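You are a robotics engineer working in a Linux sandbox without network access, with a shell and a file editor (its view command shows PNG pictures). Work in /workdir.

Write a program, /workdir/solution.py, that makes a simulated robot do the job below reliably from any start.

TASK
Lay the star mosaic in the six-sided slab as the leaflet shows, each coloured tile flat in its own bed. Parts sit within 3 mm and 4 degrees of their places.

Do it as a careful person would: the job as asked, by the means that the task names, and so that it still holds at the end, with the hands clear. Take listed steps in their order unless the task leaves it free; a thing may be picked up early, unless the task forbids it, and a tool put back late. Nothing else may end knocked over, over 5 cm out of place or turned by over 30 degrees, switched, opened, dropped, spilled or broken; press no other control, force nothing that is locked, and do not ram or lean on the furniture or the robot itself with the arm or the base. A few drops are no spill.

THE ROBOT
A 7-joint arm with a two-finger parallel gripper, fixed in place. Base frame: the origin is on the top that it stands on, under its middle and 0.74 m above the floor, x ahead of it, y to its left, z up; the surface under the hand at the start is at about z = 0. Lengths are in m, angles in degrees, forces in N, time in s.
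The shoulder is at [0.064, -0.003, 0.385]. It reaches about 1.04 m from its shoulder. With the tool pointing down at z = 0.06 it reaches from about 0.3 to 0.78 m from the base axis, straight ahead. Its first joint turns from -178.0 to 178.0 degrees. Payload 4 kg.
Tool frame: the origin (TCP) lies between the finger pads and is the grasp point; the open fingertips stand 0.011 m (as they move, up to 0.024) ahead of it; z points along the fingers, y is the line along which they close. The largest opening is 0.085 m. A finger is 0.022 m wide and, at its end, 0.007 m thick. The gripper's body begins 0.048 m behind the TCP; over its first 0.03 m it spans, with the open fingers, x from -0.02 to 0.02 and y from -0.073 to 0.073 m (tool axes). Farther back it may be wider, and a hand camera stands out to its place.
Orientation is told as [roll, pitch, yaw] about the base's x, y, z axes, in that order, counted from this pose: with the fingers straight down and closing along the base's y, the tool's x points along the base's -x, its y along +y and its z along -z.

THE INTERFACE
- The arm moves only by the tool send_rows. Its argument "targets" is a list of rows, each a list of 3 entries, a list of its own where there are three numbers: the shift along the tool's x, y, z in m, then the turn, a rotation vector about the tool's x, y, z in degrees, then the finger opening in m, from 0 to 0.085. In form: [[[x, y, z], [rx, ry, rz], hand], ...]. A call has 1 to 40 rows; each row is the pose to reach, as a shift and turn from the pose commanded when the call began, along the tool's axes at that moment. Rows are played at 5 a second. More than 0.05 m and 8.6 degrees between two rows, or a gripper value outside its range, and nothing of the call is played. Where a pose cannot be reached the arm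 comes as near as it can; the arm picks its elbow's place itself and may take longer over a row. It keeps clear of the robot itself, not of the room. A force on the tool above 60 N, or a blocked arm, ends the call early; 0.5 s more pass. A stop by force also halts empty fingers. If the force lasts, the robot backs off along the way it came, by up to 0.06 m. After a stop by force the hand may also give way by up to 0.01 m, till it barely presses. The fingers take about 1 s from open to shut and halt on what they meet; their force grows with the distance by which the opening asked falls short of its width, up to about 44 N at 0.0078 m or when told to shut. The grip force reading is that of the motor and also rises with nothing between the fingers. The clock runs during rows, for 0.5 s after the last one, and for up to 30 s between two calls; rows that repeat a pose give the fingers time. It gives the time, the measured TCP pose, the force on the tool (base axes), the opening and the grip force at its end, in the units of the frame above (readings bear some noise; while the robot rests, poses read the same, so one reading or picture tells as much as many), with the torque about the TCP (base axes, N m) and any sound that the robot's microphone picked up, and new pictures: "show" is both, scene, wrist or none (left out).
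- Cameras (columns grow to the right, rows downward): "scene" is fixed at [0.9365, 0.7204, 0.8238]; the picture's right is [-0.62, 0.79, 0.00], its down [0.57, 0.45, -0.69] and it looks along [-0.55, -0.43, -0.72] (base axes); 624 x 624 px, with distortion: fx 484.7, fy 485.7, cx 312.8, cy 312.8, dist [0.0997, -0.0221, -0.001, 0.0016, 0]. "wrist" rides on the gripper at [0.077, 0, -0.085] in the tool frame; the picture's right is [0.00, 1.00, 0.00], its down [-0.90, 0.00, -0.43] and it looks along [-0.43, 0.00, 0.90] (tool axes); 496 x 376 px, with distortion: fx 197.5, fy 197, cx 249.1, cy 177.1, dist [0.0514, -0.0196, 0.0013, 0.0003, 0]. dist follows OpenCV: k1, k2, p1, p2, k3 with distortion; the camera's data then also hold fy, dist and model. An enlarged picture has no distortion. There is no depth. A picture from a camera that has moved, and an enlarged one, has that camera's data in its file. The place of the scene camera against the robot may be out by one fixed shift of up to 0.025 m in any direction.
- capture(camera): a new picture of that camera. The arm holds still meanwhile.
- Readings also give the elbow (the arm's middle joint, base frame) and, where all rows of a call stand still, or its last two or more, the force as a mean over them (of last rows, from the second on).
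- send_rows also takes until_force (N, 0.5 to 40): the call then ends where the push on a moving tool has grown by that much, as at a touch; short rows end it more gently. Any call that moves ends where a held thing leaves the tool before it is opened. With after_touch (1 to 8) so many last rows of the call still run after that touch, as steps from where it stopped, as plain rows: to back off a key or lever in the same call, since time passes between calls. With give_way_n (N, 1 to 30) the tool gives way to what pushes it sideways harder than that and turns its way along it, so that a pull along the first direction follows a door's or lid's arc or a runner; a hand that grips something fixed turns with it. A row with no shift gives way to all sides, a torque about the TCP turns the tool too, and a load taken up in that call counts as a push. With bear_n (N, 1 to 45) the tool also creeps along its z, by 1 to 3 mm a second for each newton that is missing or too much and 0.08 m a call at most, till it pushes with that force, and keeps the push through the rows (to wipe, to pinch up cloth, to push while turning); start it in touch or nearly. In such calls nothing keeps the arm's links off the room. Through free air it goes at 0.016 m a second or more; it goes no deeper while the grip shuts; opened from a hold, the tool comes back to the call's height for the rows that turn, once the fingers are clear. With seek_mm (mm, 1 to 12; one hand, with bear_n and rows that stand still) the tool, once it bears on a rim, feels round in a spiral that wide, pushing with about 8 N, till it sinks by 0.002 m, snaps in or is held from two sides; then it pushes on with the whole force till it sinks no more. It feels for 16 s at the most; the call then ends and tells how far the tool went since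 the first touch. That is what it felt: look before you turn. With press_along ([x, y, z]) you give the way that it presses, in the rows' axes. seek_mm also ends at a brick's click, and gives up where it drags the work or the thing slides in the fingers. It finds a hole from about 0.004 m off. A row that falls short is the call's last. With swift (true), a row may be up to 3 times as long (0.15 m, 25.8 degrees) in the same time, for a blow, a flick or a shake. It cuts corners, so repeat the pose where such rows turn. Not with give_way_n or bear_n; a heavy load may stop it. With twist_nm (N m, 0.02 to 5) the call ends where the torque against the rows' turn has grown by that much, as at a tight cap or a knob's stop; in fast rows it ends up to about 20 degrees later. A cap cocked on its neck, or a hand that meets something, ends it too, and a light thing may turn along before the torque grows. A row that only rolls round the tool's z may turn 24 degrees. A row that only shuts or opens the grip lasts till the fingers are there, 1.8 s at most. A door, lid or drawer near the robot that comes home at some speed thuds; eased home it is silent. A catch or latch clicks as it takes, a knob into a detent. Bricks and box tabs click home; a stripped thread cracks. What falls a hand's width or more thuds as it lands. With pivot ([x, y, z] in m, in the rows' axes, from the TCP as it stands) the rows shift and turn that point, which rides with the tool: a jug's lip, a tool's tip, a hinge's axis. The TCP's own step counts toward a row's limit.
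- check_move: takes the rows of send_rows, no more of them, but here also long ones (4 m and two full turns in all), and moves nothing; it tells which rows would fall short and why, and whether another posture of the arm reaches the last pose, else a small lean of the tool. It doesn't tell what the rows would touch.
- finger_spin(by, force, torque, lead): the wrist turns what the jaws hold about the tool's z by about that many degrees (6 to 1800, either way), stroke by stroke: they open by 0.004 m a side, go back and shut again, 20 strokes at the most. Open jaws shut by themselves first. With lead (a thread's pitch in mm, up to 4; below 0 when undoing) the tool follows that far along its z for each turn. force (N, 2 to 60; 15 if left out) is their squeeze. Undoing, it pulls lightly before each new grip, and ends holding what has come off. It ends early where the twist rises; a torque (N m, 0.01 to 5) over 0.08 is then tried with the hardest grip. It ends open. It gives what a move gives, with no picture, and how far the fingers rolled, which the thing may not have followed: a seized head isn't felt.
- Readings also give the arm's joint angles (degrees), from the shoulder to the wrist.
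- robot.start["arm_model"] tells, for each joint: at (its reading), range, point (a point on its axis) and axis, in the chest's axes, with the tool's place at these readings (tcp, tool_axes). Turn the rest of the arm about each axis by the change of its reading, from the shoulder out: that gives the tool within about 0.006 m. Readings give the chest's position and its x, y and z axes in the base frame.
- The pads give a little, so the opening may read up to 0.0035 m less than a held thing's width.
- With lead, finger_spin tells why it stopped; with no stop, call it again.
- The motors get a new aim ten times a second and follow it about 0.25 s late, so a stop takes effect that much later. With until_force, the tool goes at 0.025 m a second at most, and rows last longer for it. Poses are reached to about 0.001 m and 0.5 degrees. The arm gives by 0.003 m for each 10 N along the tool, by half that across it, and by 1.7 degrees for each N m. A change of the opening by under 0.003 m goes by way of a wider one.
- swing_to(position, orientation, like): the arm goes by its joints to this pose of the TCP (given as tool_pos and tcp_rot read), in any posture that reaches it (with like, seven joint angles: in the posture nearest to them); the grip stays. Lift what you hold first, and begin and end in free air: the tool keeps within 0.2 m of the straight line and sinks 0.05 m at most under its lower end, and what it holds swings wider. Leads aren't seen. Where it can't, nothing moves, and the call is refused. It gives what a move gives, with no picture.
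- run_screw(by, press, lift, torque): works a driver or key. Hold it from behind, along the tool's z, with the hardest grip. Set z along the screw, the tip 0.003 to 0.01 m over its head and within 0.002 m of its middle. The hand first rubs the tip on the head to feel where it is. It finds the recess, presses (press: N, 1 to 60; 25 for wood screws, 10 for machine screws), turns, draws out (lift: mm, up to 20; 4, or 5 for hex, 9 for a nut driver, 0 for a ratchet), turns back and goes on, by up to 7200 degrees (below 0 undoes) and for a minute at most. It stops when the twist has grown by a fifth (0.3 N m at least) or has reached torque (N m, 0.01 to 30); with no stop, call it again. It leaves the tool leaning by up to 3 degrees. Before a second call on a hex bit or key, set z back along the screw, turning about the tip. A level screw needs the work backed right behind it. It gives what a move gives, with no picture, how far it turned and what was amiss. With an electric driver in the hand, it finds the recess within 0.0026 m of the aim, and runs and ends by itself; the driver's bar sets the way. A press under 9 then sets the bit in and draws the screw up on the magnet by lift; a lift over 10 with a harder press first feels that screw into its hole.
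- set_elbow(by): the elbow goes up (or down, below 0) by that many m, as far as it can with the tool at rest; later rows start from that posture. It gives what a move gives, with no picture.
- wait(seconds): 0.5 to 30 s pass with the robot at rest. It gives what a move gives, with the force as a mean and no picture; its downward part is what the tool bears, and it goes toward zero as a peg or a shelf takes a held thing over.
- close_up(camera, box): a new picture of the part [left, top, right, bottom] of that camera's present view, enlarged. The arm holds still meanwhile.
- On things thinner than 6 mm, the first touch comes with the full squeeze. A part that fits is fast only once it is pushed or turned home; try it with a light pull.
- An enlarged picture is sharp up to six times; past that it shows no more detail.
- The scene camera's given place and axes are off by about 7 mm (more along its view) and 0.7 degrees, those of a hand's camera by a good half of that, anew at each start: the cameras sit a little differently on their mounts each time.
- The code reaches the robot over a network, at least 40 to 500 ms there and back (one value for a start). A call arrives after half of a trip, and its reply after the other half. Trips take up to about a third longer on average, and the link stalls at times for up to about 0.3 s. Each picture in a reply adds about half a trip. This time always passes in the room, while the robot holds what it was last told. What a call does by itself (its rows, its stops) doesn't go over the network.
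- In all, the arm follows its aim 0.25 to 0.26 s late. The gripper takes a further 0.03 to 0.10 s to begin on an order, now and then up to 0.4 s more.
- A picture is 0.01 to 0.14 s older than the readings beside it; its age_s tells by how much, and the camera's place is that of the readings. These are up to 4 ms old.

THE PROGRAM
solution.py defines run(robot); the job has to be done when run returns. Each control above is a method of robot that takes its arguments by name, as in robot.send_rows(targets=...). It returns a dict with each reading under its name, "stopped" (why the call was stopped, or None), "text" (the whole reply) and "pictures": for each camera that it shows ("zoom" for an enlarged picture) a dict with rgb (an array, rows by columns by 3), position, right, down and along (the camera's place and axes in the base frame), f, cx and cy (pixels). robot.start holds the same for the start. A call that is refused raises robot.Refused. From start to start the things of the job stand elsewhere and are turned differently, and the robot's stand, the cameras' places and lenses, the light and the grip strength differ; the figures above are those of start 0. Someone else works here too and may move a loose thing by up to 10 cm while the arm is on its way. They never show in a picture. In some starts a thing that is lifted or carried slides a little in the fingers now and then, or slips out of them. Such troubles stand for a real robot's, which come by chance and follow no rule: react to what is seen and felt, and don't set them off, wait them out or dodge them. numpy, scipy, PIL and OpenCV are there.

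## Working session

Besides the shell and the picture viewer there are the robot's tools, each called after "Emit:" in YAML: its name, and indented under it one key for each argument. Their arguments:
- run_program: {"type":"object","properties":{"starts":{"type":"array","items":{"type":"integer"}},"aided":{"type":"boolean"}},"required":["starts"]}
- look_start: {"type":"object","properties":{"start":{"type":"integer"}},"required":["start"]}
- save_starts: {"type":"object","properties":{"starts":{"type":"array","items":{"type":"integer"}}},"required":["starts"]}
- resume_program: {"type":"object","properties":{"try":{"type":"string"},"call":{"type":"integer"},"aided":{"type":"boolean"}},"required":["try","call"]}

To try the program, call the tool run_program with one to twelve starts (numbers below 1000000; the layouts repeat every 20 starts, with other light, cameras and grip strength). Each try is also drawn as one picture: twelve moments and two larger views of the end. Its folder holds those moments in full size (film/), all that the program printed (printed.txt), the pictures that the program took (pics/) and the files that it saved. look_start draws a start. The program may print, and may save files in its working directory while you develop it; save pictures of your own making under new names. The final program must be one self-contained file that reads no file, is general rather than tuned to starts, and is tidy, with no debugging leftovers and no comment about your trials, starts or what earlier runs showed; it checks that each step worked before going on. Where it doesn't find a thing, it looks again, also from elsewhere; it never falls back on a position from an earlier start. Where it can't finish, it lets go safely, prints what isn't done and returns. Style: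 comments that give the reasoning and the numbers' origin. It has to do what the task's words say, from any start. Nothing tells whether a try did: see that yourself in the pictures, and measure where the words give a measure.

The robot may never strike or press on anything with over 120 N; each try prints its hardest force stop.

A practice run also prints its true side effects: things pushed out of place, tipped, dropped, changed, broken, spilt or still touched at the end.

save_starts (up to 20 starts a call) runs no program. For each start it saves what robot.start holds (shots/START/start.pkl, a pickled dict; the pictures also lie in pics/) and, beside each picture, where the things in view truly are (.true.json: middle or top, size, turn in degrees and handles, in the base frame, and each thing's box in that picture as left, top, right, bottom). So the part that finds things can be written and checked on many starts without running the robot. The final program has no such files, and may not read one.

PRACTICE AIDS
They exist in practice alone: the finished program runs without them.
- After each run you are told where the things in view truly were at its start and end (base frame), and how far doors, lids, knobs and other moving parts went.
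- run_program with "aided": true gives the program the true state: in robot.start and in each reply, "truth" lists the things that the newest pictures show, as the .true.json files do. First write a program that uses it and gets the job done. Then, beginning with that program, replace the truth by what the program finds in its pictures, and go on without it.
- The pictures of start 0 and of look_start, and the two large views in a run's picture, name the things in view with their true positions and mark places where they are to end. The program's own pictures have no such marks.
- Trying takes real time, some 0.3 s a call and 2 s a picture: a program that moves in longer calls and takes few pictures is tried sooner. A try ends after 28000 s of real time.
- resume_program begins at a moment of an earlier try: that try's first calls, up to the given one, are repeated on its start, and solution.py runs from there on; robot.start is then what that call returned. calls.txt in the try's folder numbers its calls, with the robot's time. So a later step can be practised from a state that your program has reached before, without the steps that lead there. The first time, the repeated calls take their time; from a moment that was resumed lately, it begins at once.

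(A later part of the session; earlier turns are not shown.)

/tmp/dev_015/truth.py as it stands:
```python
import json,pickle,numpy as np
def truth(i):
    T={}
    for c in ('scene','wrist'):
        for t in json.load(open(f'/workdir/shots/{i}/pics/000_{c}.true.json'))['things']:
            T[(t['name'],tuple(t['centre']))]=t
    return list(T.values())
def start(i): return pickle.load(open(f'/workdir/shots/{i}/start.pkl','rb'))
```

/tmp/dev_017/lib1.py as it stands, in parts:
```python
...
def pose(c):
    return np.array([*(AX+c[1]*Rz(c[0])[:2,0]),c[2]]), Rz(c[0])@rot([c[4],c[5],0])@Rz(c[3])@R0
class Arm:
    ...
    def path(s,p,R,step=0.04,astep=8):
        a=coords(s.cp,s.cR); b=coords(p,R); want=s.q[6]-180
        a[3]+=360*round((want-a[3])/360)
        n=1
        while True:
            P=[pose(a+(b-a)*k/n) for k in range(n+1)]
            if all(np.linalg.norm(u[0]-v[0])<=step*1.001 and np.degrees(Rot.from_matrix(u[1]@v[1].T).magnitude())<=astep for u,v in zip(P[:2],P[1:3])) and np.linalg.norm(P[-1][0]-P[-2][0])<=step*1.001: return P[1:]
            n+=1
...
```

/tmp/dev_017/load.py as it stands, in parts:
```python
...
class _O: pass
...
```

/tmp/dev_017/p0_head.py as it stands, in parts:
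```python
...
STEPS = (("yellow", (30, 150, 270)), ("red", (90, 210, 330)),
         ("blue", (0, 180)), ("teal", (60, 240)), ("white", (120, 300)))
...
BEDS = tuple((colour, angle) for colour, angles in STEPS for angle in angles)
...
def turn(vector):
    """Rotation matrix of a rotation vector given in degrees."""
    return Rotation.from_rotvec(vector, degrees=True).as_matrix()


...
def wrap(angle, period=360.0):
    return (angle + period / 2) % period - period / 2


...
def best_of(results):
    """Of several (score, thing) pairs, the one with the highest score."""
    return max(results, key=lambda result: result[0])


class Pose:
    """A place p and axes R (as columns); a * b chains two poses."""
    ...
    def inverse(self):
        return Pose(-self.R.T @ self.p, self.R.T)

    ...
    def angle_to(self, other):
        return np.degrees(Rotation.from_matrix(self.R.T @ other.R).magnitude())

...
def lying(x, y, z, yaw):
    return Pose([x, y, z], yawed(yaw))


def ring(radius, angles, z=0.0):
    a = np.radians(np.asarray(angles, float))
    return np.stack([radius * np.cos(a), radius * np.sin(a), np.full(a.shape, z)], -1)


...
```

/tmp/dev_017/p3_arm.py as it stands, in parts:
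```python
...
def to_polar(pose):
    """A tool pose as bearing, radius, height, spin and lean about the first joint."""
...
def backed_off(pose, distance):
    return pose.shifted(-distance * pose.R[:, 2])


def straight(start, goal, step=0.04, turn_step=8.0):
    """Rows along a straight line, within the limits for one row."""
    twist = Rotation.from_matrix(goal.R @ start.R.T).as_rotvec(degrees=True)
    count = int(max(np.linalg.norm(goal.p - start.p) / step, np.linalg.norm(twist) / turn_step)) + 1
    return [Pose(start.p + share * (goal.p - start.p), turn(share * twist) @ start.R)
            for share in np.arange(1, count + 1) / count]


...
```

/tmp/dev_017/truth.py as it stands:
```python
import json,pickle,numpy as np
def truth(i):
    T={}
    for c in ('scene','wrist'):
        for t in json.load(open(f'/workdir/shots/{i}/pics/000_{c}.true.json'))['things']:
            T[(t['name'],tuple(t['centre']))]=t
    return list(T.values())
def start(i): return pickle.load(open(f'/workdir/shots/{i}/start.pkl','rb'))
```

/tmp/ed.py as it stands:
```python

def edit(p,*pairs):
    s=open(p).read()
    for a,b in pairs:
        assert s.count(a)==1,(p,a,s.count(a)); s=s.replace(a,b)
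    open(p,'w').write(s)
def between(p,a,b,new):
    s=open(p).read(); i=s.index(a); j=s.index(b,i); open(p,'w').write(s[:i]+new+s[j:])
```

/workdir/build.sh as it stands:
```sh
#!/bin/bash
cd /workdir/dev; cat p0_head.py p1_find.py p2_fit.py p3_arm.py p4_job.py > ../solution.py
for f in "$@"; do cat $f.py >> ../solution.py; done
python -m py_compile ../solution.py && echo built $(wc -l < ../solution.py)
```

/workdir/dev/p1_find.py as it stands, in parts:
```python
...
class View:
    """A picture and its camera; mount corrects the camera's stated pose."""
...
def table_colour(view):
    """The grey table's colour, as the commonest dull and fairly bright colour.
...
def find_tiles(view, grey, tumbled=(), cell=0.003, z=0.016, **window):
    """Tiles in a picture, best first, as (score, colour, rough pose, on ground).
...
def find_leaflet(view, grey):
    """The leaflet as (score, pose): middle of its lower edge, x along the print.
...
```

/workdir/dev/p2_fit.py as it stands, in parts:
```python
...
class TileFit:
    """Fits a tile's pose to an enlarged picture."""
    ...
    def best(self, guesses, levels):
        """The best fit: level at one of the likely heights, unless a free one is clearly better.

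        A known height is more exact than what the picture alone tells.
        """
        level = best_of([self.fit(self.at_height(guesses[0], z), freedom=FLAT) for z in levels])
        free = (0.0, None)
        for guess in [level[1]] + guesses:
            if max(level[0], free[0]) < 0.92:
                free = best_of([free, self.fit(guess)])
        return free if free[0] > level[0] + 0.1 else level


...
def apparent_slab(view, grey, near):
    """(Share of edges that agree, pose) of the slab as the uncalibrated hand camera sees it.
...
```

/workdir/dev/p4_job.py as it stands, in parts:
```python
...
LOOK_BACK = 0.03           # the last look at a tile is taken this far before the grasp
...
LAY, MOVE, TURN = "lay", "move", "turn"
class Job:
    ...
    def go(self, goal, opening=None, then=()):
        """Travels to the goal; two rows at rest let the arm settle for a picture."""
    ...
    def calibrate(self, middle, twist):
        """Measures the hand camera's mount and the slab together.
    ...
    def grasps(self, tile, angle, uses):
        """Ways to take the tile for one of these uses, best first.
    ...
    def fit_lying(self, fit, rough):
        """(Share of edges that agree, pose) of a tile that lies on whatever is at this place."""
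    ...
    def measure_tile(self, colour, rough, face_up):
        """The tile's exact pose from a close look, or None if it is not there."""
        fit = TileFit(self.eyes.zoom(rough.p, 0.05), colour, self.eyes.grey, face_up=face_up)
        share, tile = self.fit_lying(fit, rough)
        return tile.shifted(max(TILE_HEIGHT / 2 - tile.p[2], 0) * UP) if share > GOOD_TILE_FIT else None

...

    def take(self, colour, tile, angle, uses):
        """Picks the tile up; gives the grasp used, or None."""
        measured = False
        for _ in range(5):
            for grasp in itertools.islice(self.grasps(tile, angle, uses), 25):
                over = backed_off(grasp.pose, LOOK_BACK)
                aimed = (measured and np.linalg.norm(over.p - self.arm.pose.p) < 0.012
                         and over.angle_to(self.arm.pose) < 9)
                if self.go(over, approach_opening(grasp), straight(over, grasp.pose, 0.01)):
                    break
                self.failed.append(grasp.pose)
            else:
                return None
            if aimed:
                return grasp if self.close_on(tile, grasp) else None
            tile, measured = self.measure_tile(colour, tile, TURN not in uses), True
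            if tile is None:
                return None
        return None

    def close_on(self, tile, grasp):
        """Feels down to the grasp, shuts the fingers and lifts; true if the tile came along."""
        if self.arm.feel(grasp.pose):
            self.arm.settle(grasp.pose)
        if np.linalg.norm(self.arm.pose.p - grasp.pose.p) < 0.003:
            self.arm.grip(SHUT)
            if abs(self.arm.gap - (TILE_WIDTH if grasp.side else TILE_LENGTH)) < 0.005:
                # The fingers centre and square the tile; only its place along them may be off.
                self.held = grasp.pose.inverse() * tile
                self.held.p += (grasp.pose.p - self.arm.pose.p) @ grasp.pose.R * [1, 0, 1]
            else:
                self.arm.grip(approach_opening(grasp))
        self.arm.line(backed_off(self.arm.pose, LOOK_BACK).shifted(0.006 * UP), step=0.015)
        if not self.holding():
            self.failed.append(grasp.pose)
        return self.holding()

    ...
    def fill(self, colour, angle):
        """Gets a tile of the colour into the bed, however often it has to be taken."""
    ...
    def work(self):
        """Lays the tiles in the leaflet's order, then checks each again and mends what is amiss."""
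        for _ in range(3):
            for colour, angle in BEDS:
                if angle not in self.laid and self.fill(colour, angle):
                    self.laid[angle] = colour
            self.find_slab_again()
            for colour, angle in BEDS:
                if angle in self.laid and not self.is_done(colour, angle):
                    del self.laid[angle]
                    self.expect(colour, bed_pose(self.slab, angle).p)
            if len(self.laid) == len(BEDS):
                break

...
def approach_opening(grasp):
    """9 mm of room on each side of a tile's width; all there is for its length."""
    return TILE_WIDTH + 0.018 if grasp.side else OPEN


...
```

View /workdir/view/a.png

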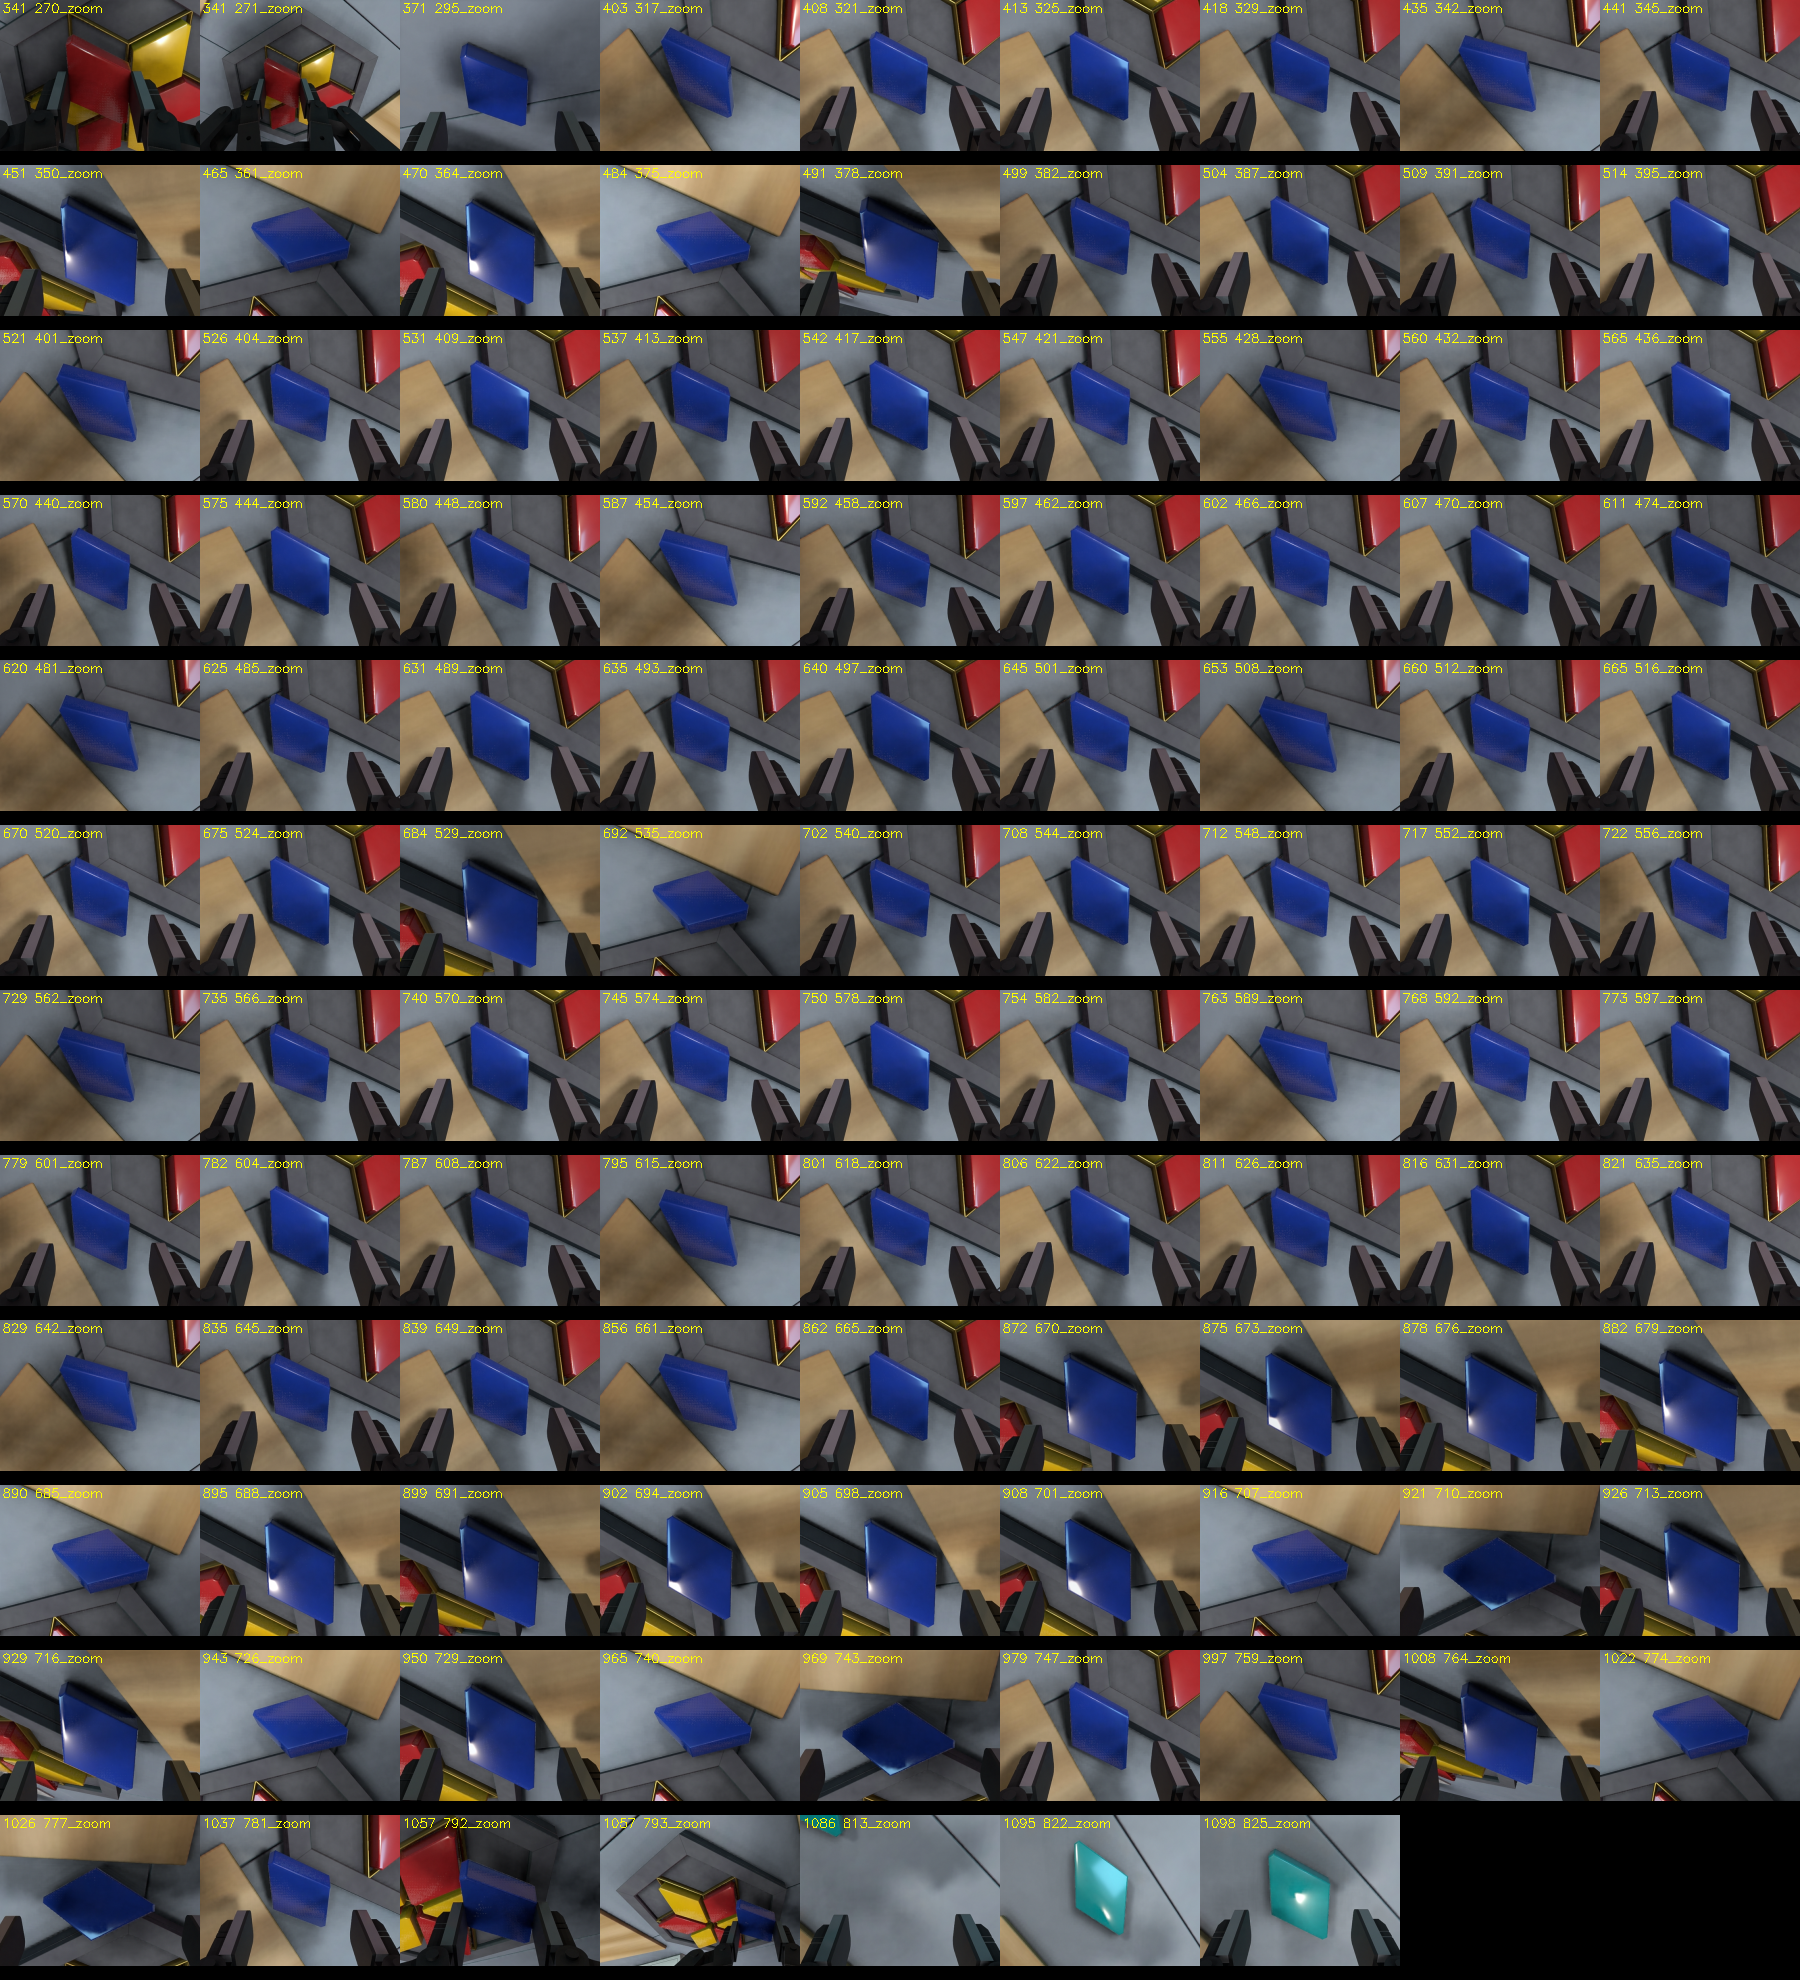

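```bash
cd /workdir && cat > /tmp/r317.py <<'E'
import sys,json,glob; sys.path.insert(0,'/workdir/dev')
from load import *
from load import _O
d='/workdir/runs/019_start317/pics/'
def P(n):
    p=json.load(open(d+n+'.json')); p['rgb']=cv2.imread(d+n+'.png')[...,::-1]; return p
names=sorted((f.split('/')[-1][:-4] for f in glob.glob(d+'*.png')),key=lambda n:int(n.split('_')[0]))
g=table_colour(View(P([n for n in names if 'wrist' in n][1])))
views=[View(P(n)) for n in names if 'zoom' in n][:6]
slabs=[apparent_slab(v,g,np.array([.346,-.07,0]))[1] for v in views]
_,mount,slab=calibrate(views,g,slabs)
S=View(P([n for n in names if 'scene' in n][1])); leaf=find_leaflet(S,table_colour(S))[1]
j=Job.__new__(Job); j.arm=_O(); j.arm.spin=-180; j.leaflet=leaf; j.slab=lying(*slab.p,leaf.yaw+wrap(slab.yaw-leaf.yaw,60)); j.sightings=[]; j.failed=[]
j.laid={a:c for c,a in BEDS[:6]}
v=View(P('317_zoom'),mount); T=find_tiles(v,g,('blue',),cell=0.002,low=slab.p-.25,high=slab.p+.25); print([(t[0],t[1],t[2].p,t[2].yaw) for t in T])
tile=[t[2] for t in T if t[1]=='blue'][0]
def f(x): return '<%.1f %.1f %.1f y%.1f t%.1f>'%(*(x.p*1e3),x.yaw,x.tilt)
out=[]
for n in '317 321 325 329 342 345 350 361 364 375 378 382 387 391 395 401 404 409 413 417 421 670 673 676 679'.split():
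    fit=TileFit(View(P(n+'_zoom'),mount),'blue',g)
    if n=='317':
        gs=[lying(*tile.p[:2],h,tile.yaw)*Pose([0,0,0],turn(ring(t,k))) for t,h in ((30,.02),(50,.02)) for k in range(30,390,60)]
        s,t=best_of([fit.fit(x) for x in gs])
    else: s,t=j.fit_lying(fit,tile)
    if s>0.7: tile=t
    G=list(itertools.islice(j.grasps(tile,0,(LAY,MOVE)),3))
    def name(gr):
        rel=tile.inverse()*gr.pose; return '%s s%d lean%.0f d%.1f spin%.0f'%(gr.use,gr.side,rel.tilt,rel.p[2]*1e3,to_polar(gr.pose)[3])
    print(n,'%.2f'%s,f(t),'|',' ; '.join(map(name,G))); out.append((tile.p,tile.R))
pickle.dump(dict(tiles=out,slab=(j.slab.p,j.slab.R),leaf=(leaf.p,leaf.R)),open('/tmp/r317.pkl','wb'))
E
python /tmp/r317.py
```

```text
[(0.9697765111923218, 'blue', array([ 0.28101505, -0.17579443,  0.009     ]), np.float64(150.0)), (0.8662128448486328, 'white', array([ 0.33901505, -0.20379443,  0.009     ]), np.float64(19.999999999999996))]
317 0.93 <282.7 -175.4 16.8 y144.5 t36.9> | lay s60 lean0 d24.6 spin-210 ; lay s60 lean0 d24.6 spin-30 ; lay s60 lean5 d25.0 spin-209
321 0.98 <282.4 -175.7 17.4 y145.2 t39.4> | lay s60 lean0 d24.6 spin-210 ; lay s60 lean0 d24.6 spin-30 ; lay s60 lean5 d25.0 spin-209
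325 0.93 <282.7 -175.8 16.4 y145.8 t40.4> | lay s60 lean0 d24.6 spin-210 ; lay s60 lean0 d24.6 spin-30 ; lay s60 lean5 d25.0 spin-209
329 0.98 <282.4 -175.4 17.5 y144.9 t38.6> | lay s60 lean0 d24.6 spin-210 ; lay s60 lean0 d24.6 spin-30 ; lay s60 lean5 d25.0 spin-209
342 0.82 <281.5 -174.6 7.0 y139.5 t0.0> | move s0 lean0 d13.2 spin-92 ; move s0 lean0 d13.2 spin-272 ; move s0 lean10 d14.9 spin-93
345 0.83 <283.0 -174.3 9.9 y140.0 t13.2> | move s60 lean10 d28.2 spin-211 ; move s60 lean10 d28.2 spin-31 ; move s60 lean20 d29.0 spin-211
350 0.88 <280.6 -171.7 17.0 y143.2 t22.8> | lay s60 lean0 d24.6 spin-209 ; lay s120 lean0 d24.6 spin-149 ; lay s120 lean0 d24.6 spin-329
361 0.93 <282.8 -175.3 16.5 y144.6 t37.6> | lay s60 lean0 d24.6 spin-210 ; lay s60 lean0 d24.6 spin-30 ; lay s60 lean5 d25.0 spin-209
364 0.98 <282.2 -172.7 14.8 y146.8 t39.9> | lay s60 lean0 d24.6 spin-209 ; lay s60 lean0 d24.6 spin-29 ; lay s60 lean5 d25.0 spin-208
375 0.96 <282.7 -175.4 16.6 y144.7 t37.9> | lay s60 lean0 d24.6 spin-210 ; lay s60 lean0 d24.6 spin-30 ; lay s60 lean5 d25.0 spin-209
378 0.99 <282.8 -176.7 16.4 y143.7 t37.5> | lay s60 lean0 d24.6 spin-210 ; lay s60 lean0 d24.6 spin-30 ; lay s60 lean5 d25.0 spin-209
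382 0.97 <282.2 -175.3 17.4 y144.6 t37.8> | lay s60 lean0 d24.6 spin-210 ; lay s60 lean0 d24.6 spin-30 ; lay s60 lean5 d25.0 spin-209
387 0.93 <281.6 -175.4 17.2 y142.3 t27.5> | lay s120 lean0 d24.6 spin-151 ; lay s60 lean0 d24.6 spin-211 ; lay s60 lean0 d24.6 spin-31
391 0.94 <282.2 -175.3 16.8 y144.6 t37.7> | lay s60 lean0 d24.6 spin-210 ; lay s60 lean0 d24.6 spin-30 ; lay s60 lean5 d25.0 spin-209
395 0.96 <282.7 -175.8 17.0 y145.8 t40.5> | lay s60 lean0 d24.6 spin-210 ; lay s60 lean0 d24.6 spin-30 ; lay s60 lean5 d25.0 spin-209
401 0.89 <282.8 -175.1 16.5 y144.5 t36.6> | lay s60 lean0 d24.6 spin-210 ; lay s60 lean0 d24.6 spin-30 ; lay s60 lean5 d25.0 spin-209
404 0.96 <282.3 -175.3 17.1 y144.5 t37.5> | lay s60 lean0 d24.6 spin-210 ; lay s60 lean0 d24.6 spin-30 ; lay s60 lean5 d25.0 spin-209
409 0.93 <281.5 -175.8 17.3 y142.4 t27.8> | lay s120 lean0 d24.6 spin-150 ; lay s60 lean0 d24.6 spin-210 ; lay s60 lean0 d24.6 spin-30
413 1.00 <282.1 -175.7 17.5 y144.9 t38.6> | lay s60 lean0 d24.6 spin-210 ; lay s60 lean0 d24.6 spin-30 ; lay s60 lean5 d25.0 spin-209
417 0.96 <282.7 -175.8 17.0 y145.9 t40.4> | lay s60 lean0 d24.6 spin-210 ; lay s60 lean0 d24.6 spin-30 ; lay s60 lean5 d25.0 spin-209
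421 0.98 <282.4 -175.5 17.2 y144.8 t38.3> | lay s60 lean0 d24.6 spin-210 ; lay s60 lean0 d24.6 spin-30 ; lay s60 lean5 d25.0 spin-209
670 1.00 <281.8 -172.5 14.7 y145.3 t40.0> | lay s60 lean0 d24.6 spin-210 ; lay s60 lean0 d24.6 spin-30 ; lay s60 lean5 d25.0 spin-209
673 0.98 <282.2 -173.3 14.2 y147.1 t36.5> | lay s60 lean0 d24.6 spin-208 ; lay s60 lean0 d24.6 spin-28 ; lay s60 lean5 d25.0 spin-208
676 0.98 <282.3 -173.2 14.9 y145.4 t39.6> | lay s60 lean0 d24.6 spin-210 ; lay s60 lean0 d24.6 spin-30 ; lay s60 lean5 d25.0 spin-209
679 0.98 <282.3 -173.1 16.0 y144.8 t40.8> | lay s60 lean0 d24.6 spin-210 ; lay s60 lean0 d24.6 spin-30 ; lay s60 lean5 d25.0 spin-209
```

```bash
cd /workdir && cp -r dev /tmp/dev_020 && python - <<'E'
import sys; sys.path.insert(0,'/tmp')
from ed import *
edit('dev/p2_fit.py',
('for guess in [level[1]] + guesses:','for guess in [guesses[0], level[1], *guesses[1:]]:'))
between('dev/p4_job.py','    def take(self','    def close_on','''    def take(self, colour, tile, angle, uses):
        """Picks the tile up; gives the grasp used, or None.

        It is measured from just before the grasp till that no longer changes the plan.
        The lean of a tile seen face on stays unsure, so the third look has to do.
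        """
        for looks in itertools.count():
            for grasp in itertools.islice(self.grasps(tile, angle, uses), 25):
                over = backed_off(grasp.pose, LOOK_BACK)
                steady = np.linalg.norm(over.p - self.arm.pose.p) < 0.012 and over.angle_to(self.arm.pose) < 9
                if self.go(over, approach_opening(grasp), straight(over, grasp.pose, 0.01)):
                    break
                self.failed.append(grasp.pose)
            else:
                return None
            if looks >= (1 if steady else 3):
                return grasp if self.close_on(tile, grasp) else None
            tile = self.measure_tile(colour, tile, TURN not in uses)
            if tile is None:
                self.failed.append(grasp.pose)      # the next attempt looks from another side
                return None

''')
edit('dev/p4_job.py',
('''            for colour, angle in BEDS:
                if angle not in self.laid and self.fill(colour, angle):
                    self.laid[angle] = colour
''','''            for colour, angles in STEPS:
                # A bed left empty gets a second turn before the next step begins.
                for angle in angles * 2:
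                    if angle not in self.laid and self.fill(colour, angle):
                        self.laid[angle] = colour
'''))
E
python /tmp/r317.py | cut -c1-60; cat /tmp/t_reg.py; (python /tmp/t_reg.py /tmp/dev_020 016 017 020 > /tmp/o1.txt 2>&1 & python /tmp/t_reg.py /workdir/dev 016 017 020 > /tmp/o2.txt 2>&1; wait); tail -15 /tmp/o1.txt; echo; tail -15 /tmp/o2.txt
```

```text
[(0.9697765111923218, 'blue', array([ 0.28101505, -0.1757944
317 0.93 <282.7 -175.4 16.8 y144.5 t36.9> | lay s60 lean0 d2
321 0.98 <282.4 -175.7 17.4 y145.2 t39.4> | lay s60 lean0 d2
325 0.93 <282.7 -175.8 16.4 y145.8 t40.4> | lay s60 lean0 d2
329 0.98 <282.4 -175.4 17.5 y144.9 t38.6> | lay s60 lean0 d2
342 0.82 <281.5 -174.6 7.0 y139.5 t0.0> | move s0 lean0 d13.
345 0.83 <283.0 -174.3 9.9 y140.0 t13.2> | move s60 lean10 d
350 0.88 <280.6 -171.7 17.0 y143.2 t22.8> | lay s60 lean0 d2
361 0.93 <282.8 -175.3 16.5 y144.6 t37.6> | lay s60 lean0 d2
364 0.98 <282.2 -172.7 14.8 y146.8 t39.9> | lay s60 lean0 d2
375 0.96 <282.7 -175.4 16.6 y144.7 t37.9> | lay s60 lean0 d2
378 0.99 <282.8 -176.7 16.4 y143.7 t37.5> | lay s60 lean0 d2
382 0.97 <282.2 -175.3 17.4 y144.6 t37.8> | lay s60 lean0 d2
387 0.96 <282.7 -175.8 16.9 y145.8 t40.5> | lay s60 lean0 d2
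391 0.97 <282.2 -175.3 16.8 y144.6 t38.0> | lay s60 lean0 d2
395 0.96 <282.7 -175.8 17.0 y145.8 t40.5> | lay s60 lean0 d2
401 0.89 <282.8 -175.1 16.5 y144.5 t36.6> | lay s60 lean0 d2
404 0.95 <282.3 -175.3 17.1 y144.5 t37.5> | lay s60 lean0 d2
409 0.96 <282.6 -176.2 17.0 y145.9 t40.5> | lay s60 lean0 d2
413 1.00 <282.1 -175.7 17.5 y144.9 t38.6> | lay s60 lean0 d2
417 0.96 <282.7 -175.8 17.0 y145.9 t40.4> | lay s60 lean0 d2
421 0.98 <282.4 -175.5 17.2 y144.8 t38.3> | lay s60 lean0 d2
670 1.00 <281.8 -172.5 14.7 y145.4 t40.0> | lay s60 lean0 d2
673 0.98 <282.2 -173.3 14.2 y147.0 t36.4> | lay s60 lean0 d2
676 0.98 <282.3 -173.2 14.9 y145.4 t39.6> | lay s60 lean0 d2
679 0.98 <282.3 -173.1 16.0 y144.8 t40.9> | lay s60 lean0 d2
import sys,re,importlib
from multiprocessing import Pool
src=sys.argv[1]
import pickle,glob,time
for f in ('p0_head','p1_find','p2_fit','p3_arm','p4_job'): exec(open(f'{src}/{f}.py').read())
def V(l):
    p=dict(l['pic']); p['rgb']=cv2.imdecode(p['rgb'],1); p['position']=l['campos']; return View(p,Pose(*l['mount']))
class O: pass
def one(run):
    cv2.setNumThreads(1)
    f=open(run+'/log.pkl','rb'); D={}
    while True:
        try: l=pickle.load(f); D[l['n']]=l
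        except EOFError: break
    out=[]; rng=np.random.default_rng(1); lines=open(run+'/out.txt').read().split('\n')
    for i,line in enumerate(lines):
        if line.startswith('fill'): colour=line.split()[1]
        m=re.search(r'best -> \(([\d.]+),<(\S+) (\S+) (\S+) y(\S+) t(\S+)>\) #(\d+)',line)
        if not m: continue
        l=D[int(m[7])]; p=np.array([float(m[k]) for k in (2,3,4)])/1000
        T=[t for t in l['truth'] if t['name']==colour+' tile']
        if not T: continue
        t=min(T,key=lambda t:np.linalg.norm(t['centre']-p))
        j=Job.__new__(Job); j.slab=Pose(*l['slab']); j.laid=l['laid']; j.arm=O(); j.arm.pose=Pose(*l['tool']); j.eyes=O(); j.eyes.grey=l['grey']; v=V(l); j.eyes.zoom=lambda *a: v
        t0=time.process_time()
        if 'measure_held' in lines[i+1]:
            j.held=Pose(*l['held']); s=float(j.measure_held(colour)); q=j.arm.pose*j.held; kind='held'
        else:
            yaw=min((t['yaw']+k*30 for k in range(6)),key=lambda y:abs(wrap(y-float(m[5]),180)))
            rough=lying(*(np.array(t['centre'][:2])+rng.normal(0,0.0015,2)),0.009 if t['centre'][2]<0.018 else t['centre'][2],yaw+rng.normal(0,3))
            s,q=j.fit_lying(TileFit(v,colour,l['grey']),rough); kind='lying'
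        out.append((run[-12:],l['n'],kind,colour,s,((q.p-t['centre'])*1000).round(1),round(q.tilt,1),t['tilt'],time.process_time()-t0))
    return out
if __name__=='__main__':
    runs=sorted(r for a in sys.argv[2:] for r in glob.glob(f'/workdir/runs/{a}*'))
    R=sum(Pool(8).map(one,runs),[])
    bad=[r for r in R if r[4]<0.7 or np.hypot(*r[5][:2])>2 or abs(r[5][2])>2.5 or abs(r[6]-r[7])>5]
    for r in bad: print(*r[:4],'%.2f'%r[4],*r[5:8])
    print(len(R),'bad',len(bad),'cpu mean %.2f max %.1f'%(np.mean([r[8] for r in R]),max(r[8] for r in R)))
UnboundLocalError: cannot access local variable 'colour' where it is not associated with a value
"""

The above exception was the direct cause of the following exception:

Traceback (most recent call last):
  File "/tmp/t_reg.py", line 36, in <module>
    R=sum(Pool(8).map(one,runs),[])
          ~~~~~~~~~~~^^^^^^^^^^
UnboundLocalError: cannot access local variable 'colour' where it is not associated with a value

UnboundLocalError: cannot access local variable 'colour' where it is not associated with a value
"""

The above exception was the direct cause of the following exception:

Traceback (most recent call last):
  File "/tmp/t_reg.py", line 36, in <module>
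    R=sum(Pool(8).map(one,runs),[])
          ~~~~~~~~~~~^^^^^^^^^^
UnboundLocalError: cannot access local variable 'colour' where it is not associated with a value
```

```bash
cd /workdir && sed -i 's/Pool(8)/Pool(2)/' /tmp/t_reg.py; python /tmp/t_reg.py /tmp/dev_020 014 015 020 > /tmp/o1.txt 2>&1; python /tmp/t_reg.py /workdir/dev 014 015 020 > /tmp/o2.txt 2>&1; tail -25 /tmp/o1.txt; echo; tail -25 /tmp/o2.txt
```

```text
015_start124 46 lying blue 0.86 [-1.9  0.2 -5. ] 0.0 18
015_start124 76 lying teal 0.95 [-0.1 -0.1 -2.2] 6.0 0
015_start126 39 held yellow 1.00 [-3.9 -1.9 -3.7] 10.9 15
015_start126 77 lying yellow 1.00 [-0.8  0.  -0.5] 8.5 0
015_start134 26 lying yellow 0.98 [-0.7 -0.   0.1] 5.6 0
015_start137 26 lying red 0.98 [-0.9 -0.1 -1.2] 12.9 18
015_start137 59 lying teal 0.24 [  1.9   2.2 -12. ] 0.0 90
015_start137 61 lying teal 0.95 [-0.1 -0.5 -3.5] 5.6 180
015_start137 62 lying teal 0.87 [-1.  -0.5 -3.2] 5.0 180
015_start137 63 lying teal 0.81 [1.6 0.2 0. ] 0.0 180
015_start137 79 lying white 0.94 [-0.1 -1.8  0.9] 14.6 20
015_start137 80 held white 1.00 [-0.1  1.7  1.3] 14.6 2
015_start137 85 lying white 0.97 [ 0.3  0.1 -0. ] 0.0 180
015_start137 86 lying white 1.00 [-0.8 -1.5 -0.9] 1.2 180
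015_start138 11 lying yellow 0.37 [9.8 2.8 8. ] 0.0 0
015_start138 70 lying teal 0.95 [-0.5 -1.1 -2.8] 1.3 0
015_start138 72 held teal 1.00 [-1.1  1.2  2.6] 0.0 6
015_start138 84 lying white 1.00 [-0.6  0.3 -0. ] 0.0 180
015_start138 85 lying white 0.87 [-0.6  0.6 -0. ] 0.0 180
015_start138 86 lying white 1.00 [-1.1 -1.2 -0.9] 2.5 180
015_start138 87 lying white 1.00 [-0.1  0.6  0. ] 0.0 180
015_start138 90 lying white 0.95 [-0.5 -0.1 -0. ] 0.0 180
015_start138 91 lying white 0.98 [ 1.9  2.  -1. ] 1.4 180
020_start317 76 lying white 0.95 [ 0.  -0.2  0.5] 13.9 20
647 bad 46 cpu mean 0.11 max 1.1

015_start124 46 lying blue 0.86 [-1.9  0.2 -5. ] 0.0 18
015_start124 76 lying teal 0.95 [-0.  -0.1 -2.1] 6.2 0
015_start126 39 held yellow 1.00 [-3.9 -1.9 -3.7] 10.9 15
015_start126 77 lying yellow 1.00 [-0.8  0.  -0.5] 8.5 0
015_start134 26 lying yellow 0.98 [-0.7 -0.   0.1] 5.6 0
015_start137 26 lying red 0.98 [-0.9 -0.1 -1.2] 12.9 18
015_start137 59 lying teal 0.24 [  1.9   2.2 -12. ] 0.0 90
015_start137 61 lying teal 0.95 [-0.1 -0.5 -3.5] 5.6 180
015_start137 62 lying teal 0.87 [-1.  -0.5 -3.2] 5.0 180
015_start137 63 lying teal 0.81 [1.6 0.2 0. ] 0.0 180
015_start137 79 lying white 0.98 [-0.1 -1.9  1. ] 14.6 20
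015_start137 80 held white 1.00 [-0.1  1.7  1.3] 14.6 2
015_start137 85 lying white 0.97 [ 0.3  0.1 -0. ] 0.0 180
015_start137 86 lying white 0.98 [-0.8 -1.5 -0.9] 1.2 180
015_start138 11 lying yellow 0.37 [9.8 2.8 8. ] 0.0 0
015_start138 70 lying teal 0.95 [-0.5 -1.1 -2.8] 1.3 0
015_start138 72 held teal 1.00 [-1.1  1.2  2.6] 0.0 6
015_start138 84 lying white 1.00 [-0.6  0.3 -0. ] 0.0 180
015_start138 85 lying white 0.87 [-0.6  0.6 -0. ] 0.0 180
015_start138 86 lying white 1.00 [-1.1 -1.1 -0.9] 2.5 180
015_start138 87 lying white 1.00 [-0.1  0.6  0. ] 0.0 180
015_start138 90 lying white 0.95 [-0.5 -0.1 -0. ] 0.0 180
015_start138 91 lying white 0.98 [ 1.9  2.  -1. ] 1.4 180
020_start317 76 lying white 0.95 [ 0.1 -0.2  0.5] 13.9 20
647 bad 46 cpu mean 0.13 max 0.8
```

```bash
cd /workdir && python - <<'E'
import sys; sys.path.insert(0,'/tmp')
from ed import *
edit('dev/p4_job.py',('if looks >= (1 if steady else 3):','if looks == 3 or looks > 0 and steady:'))
E
./build.sh && md5sum solution.py && diff /tmp/solution_019.py solution.py | grep -c '^[<>]'; sed -n '/def survey/,/def calibrate/p' solution.py
```

```text
built 1721
6a08d5be1ab636171624e17225c480fa  solution.py
91
    def survey(self, twist):
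        """Finds leaflet, slab and tiles, with the arm in other places while it hides them."""
        scenes, leaflets, slabs = [self.eyes.scene()], [], []
        for azimuth in (-50, 55, -95, 0):
            if self.stand_aside(azimuth):
                scenes.append(self.eyes.scene())
            for scene in scenes[len(slabs):]:
                leaflets.append(find_leaflet(scene, table_colour(scene)))
                slabs.append(find_slab(scene, table_colour(scene)))
            leaflet, slab = best_of(leaflets), best_of(slabs)
            if leaflet[0] > 0.66 and slab[0] > 0.6:
                break
        if leaflet[0] < 0.57 or slab[0] < 0.4:
            return False
        self.leaflet = leaflet[1]
        if not self.calibrate(slab[1].p, twist):
            return False
        # The slab shows how far off the fixed camera is. It may have been moved before or
        # after it was measured, so it is looked at once more and the smaller error counts.
        self.stand_aside(azimuth)
        scenes.append(self.eyes.scene())
        _, again = find_slab(scenes[-1], table_colour(scenes[-1]))
        self.scene_error = min(slab[1].p - self.slab.p, again.p - self.slab.p, key=np.linalg.norm)
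        self.leaflet = self.leaflet.shifted(-self.scene_error)
        # The slab has six equal corners; the mosaic is laid as the leaflet's reader sees it.
        self.slab = lying(*self.slab.p, self.leaflet.yaw + wrap(self.slab.yaw - self.leaflet.yaw, 60))
        for scene in scenes:
            self.note_tiles(scene, table_colour(scene), self.scene_error)
        return True

    def calibrate(self, middle, twist):
```

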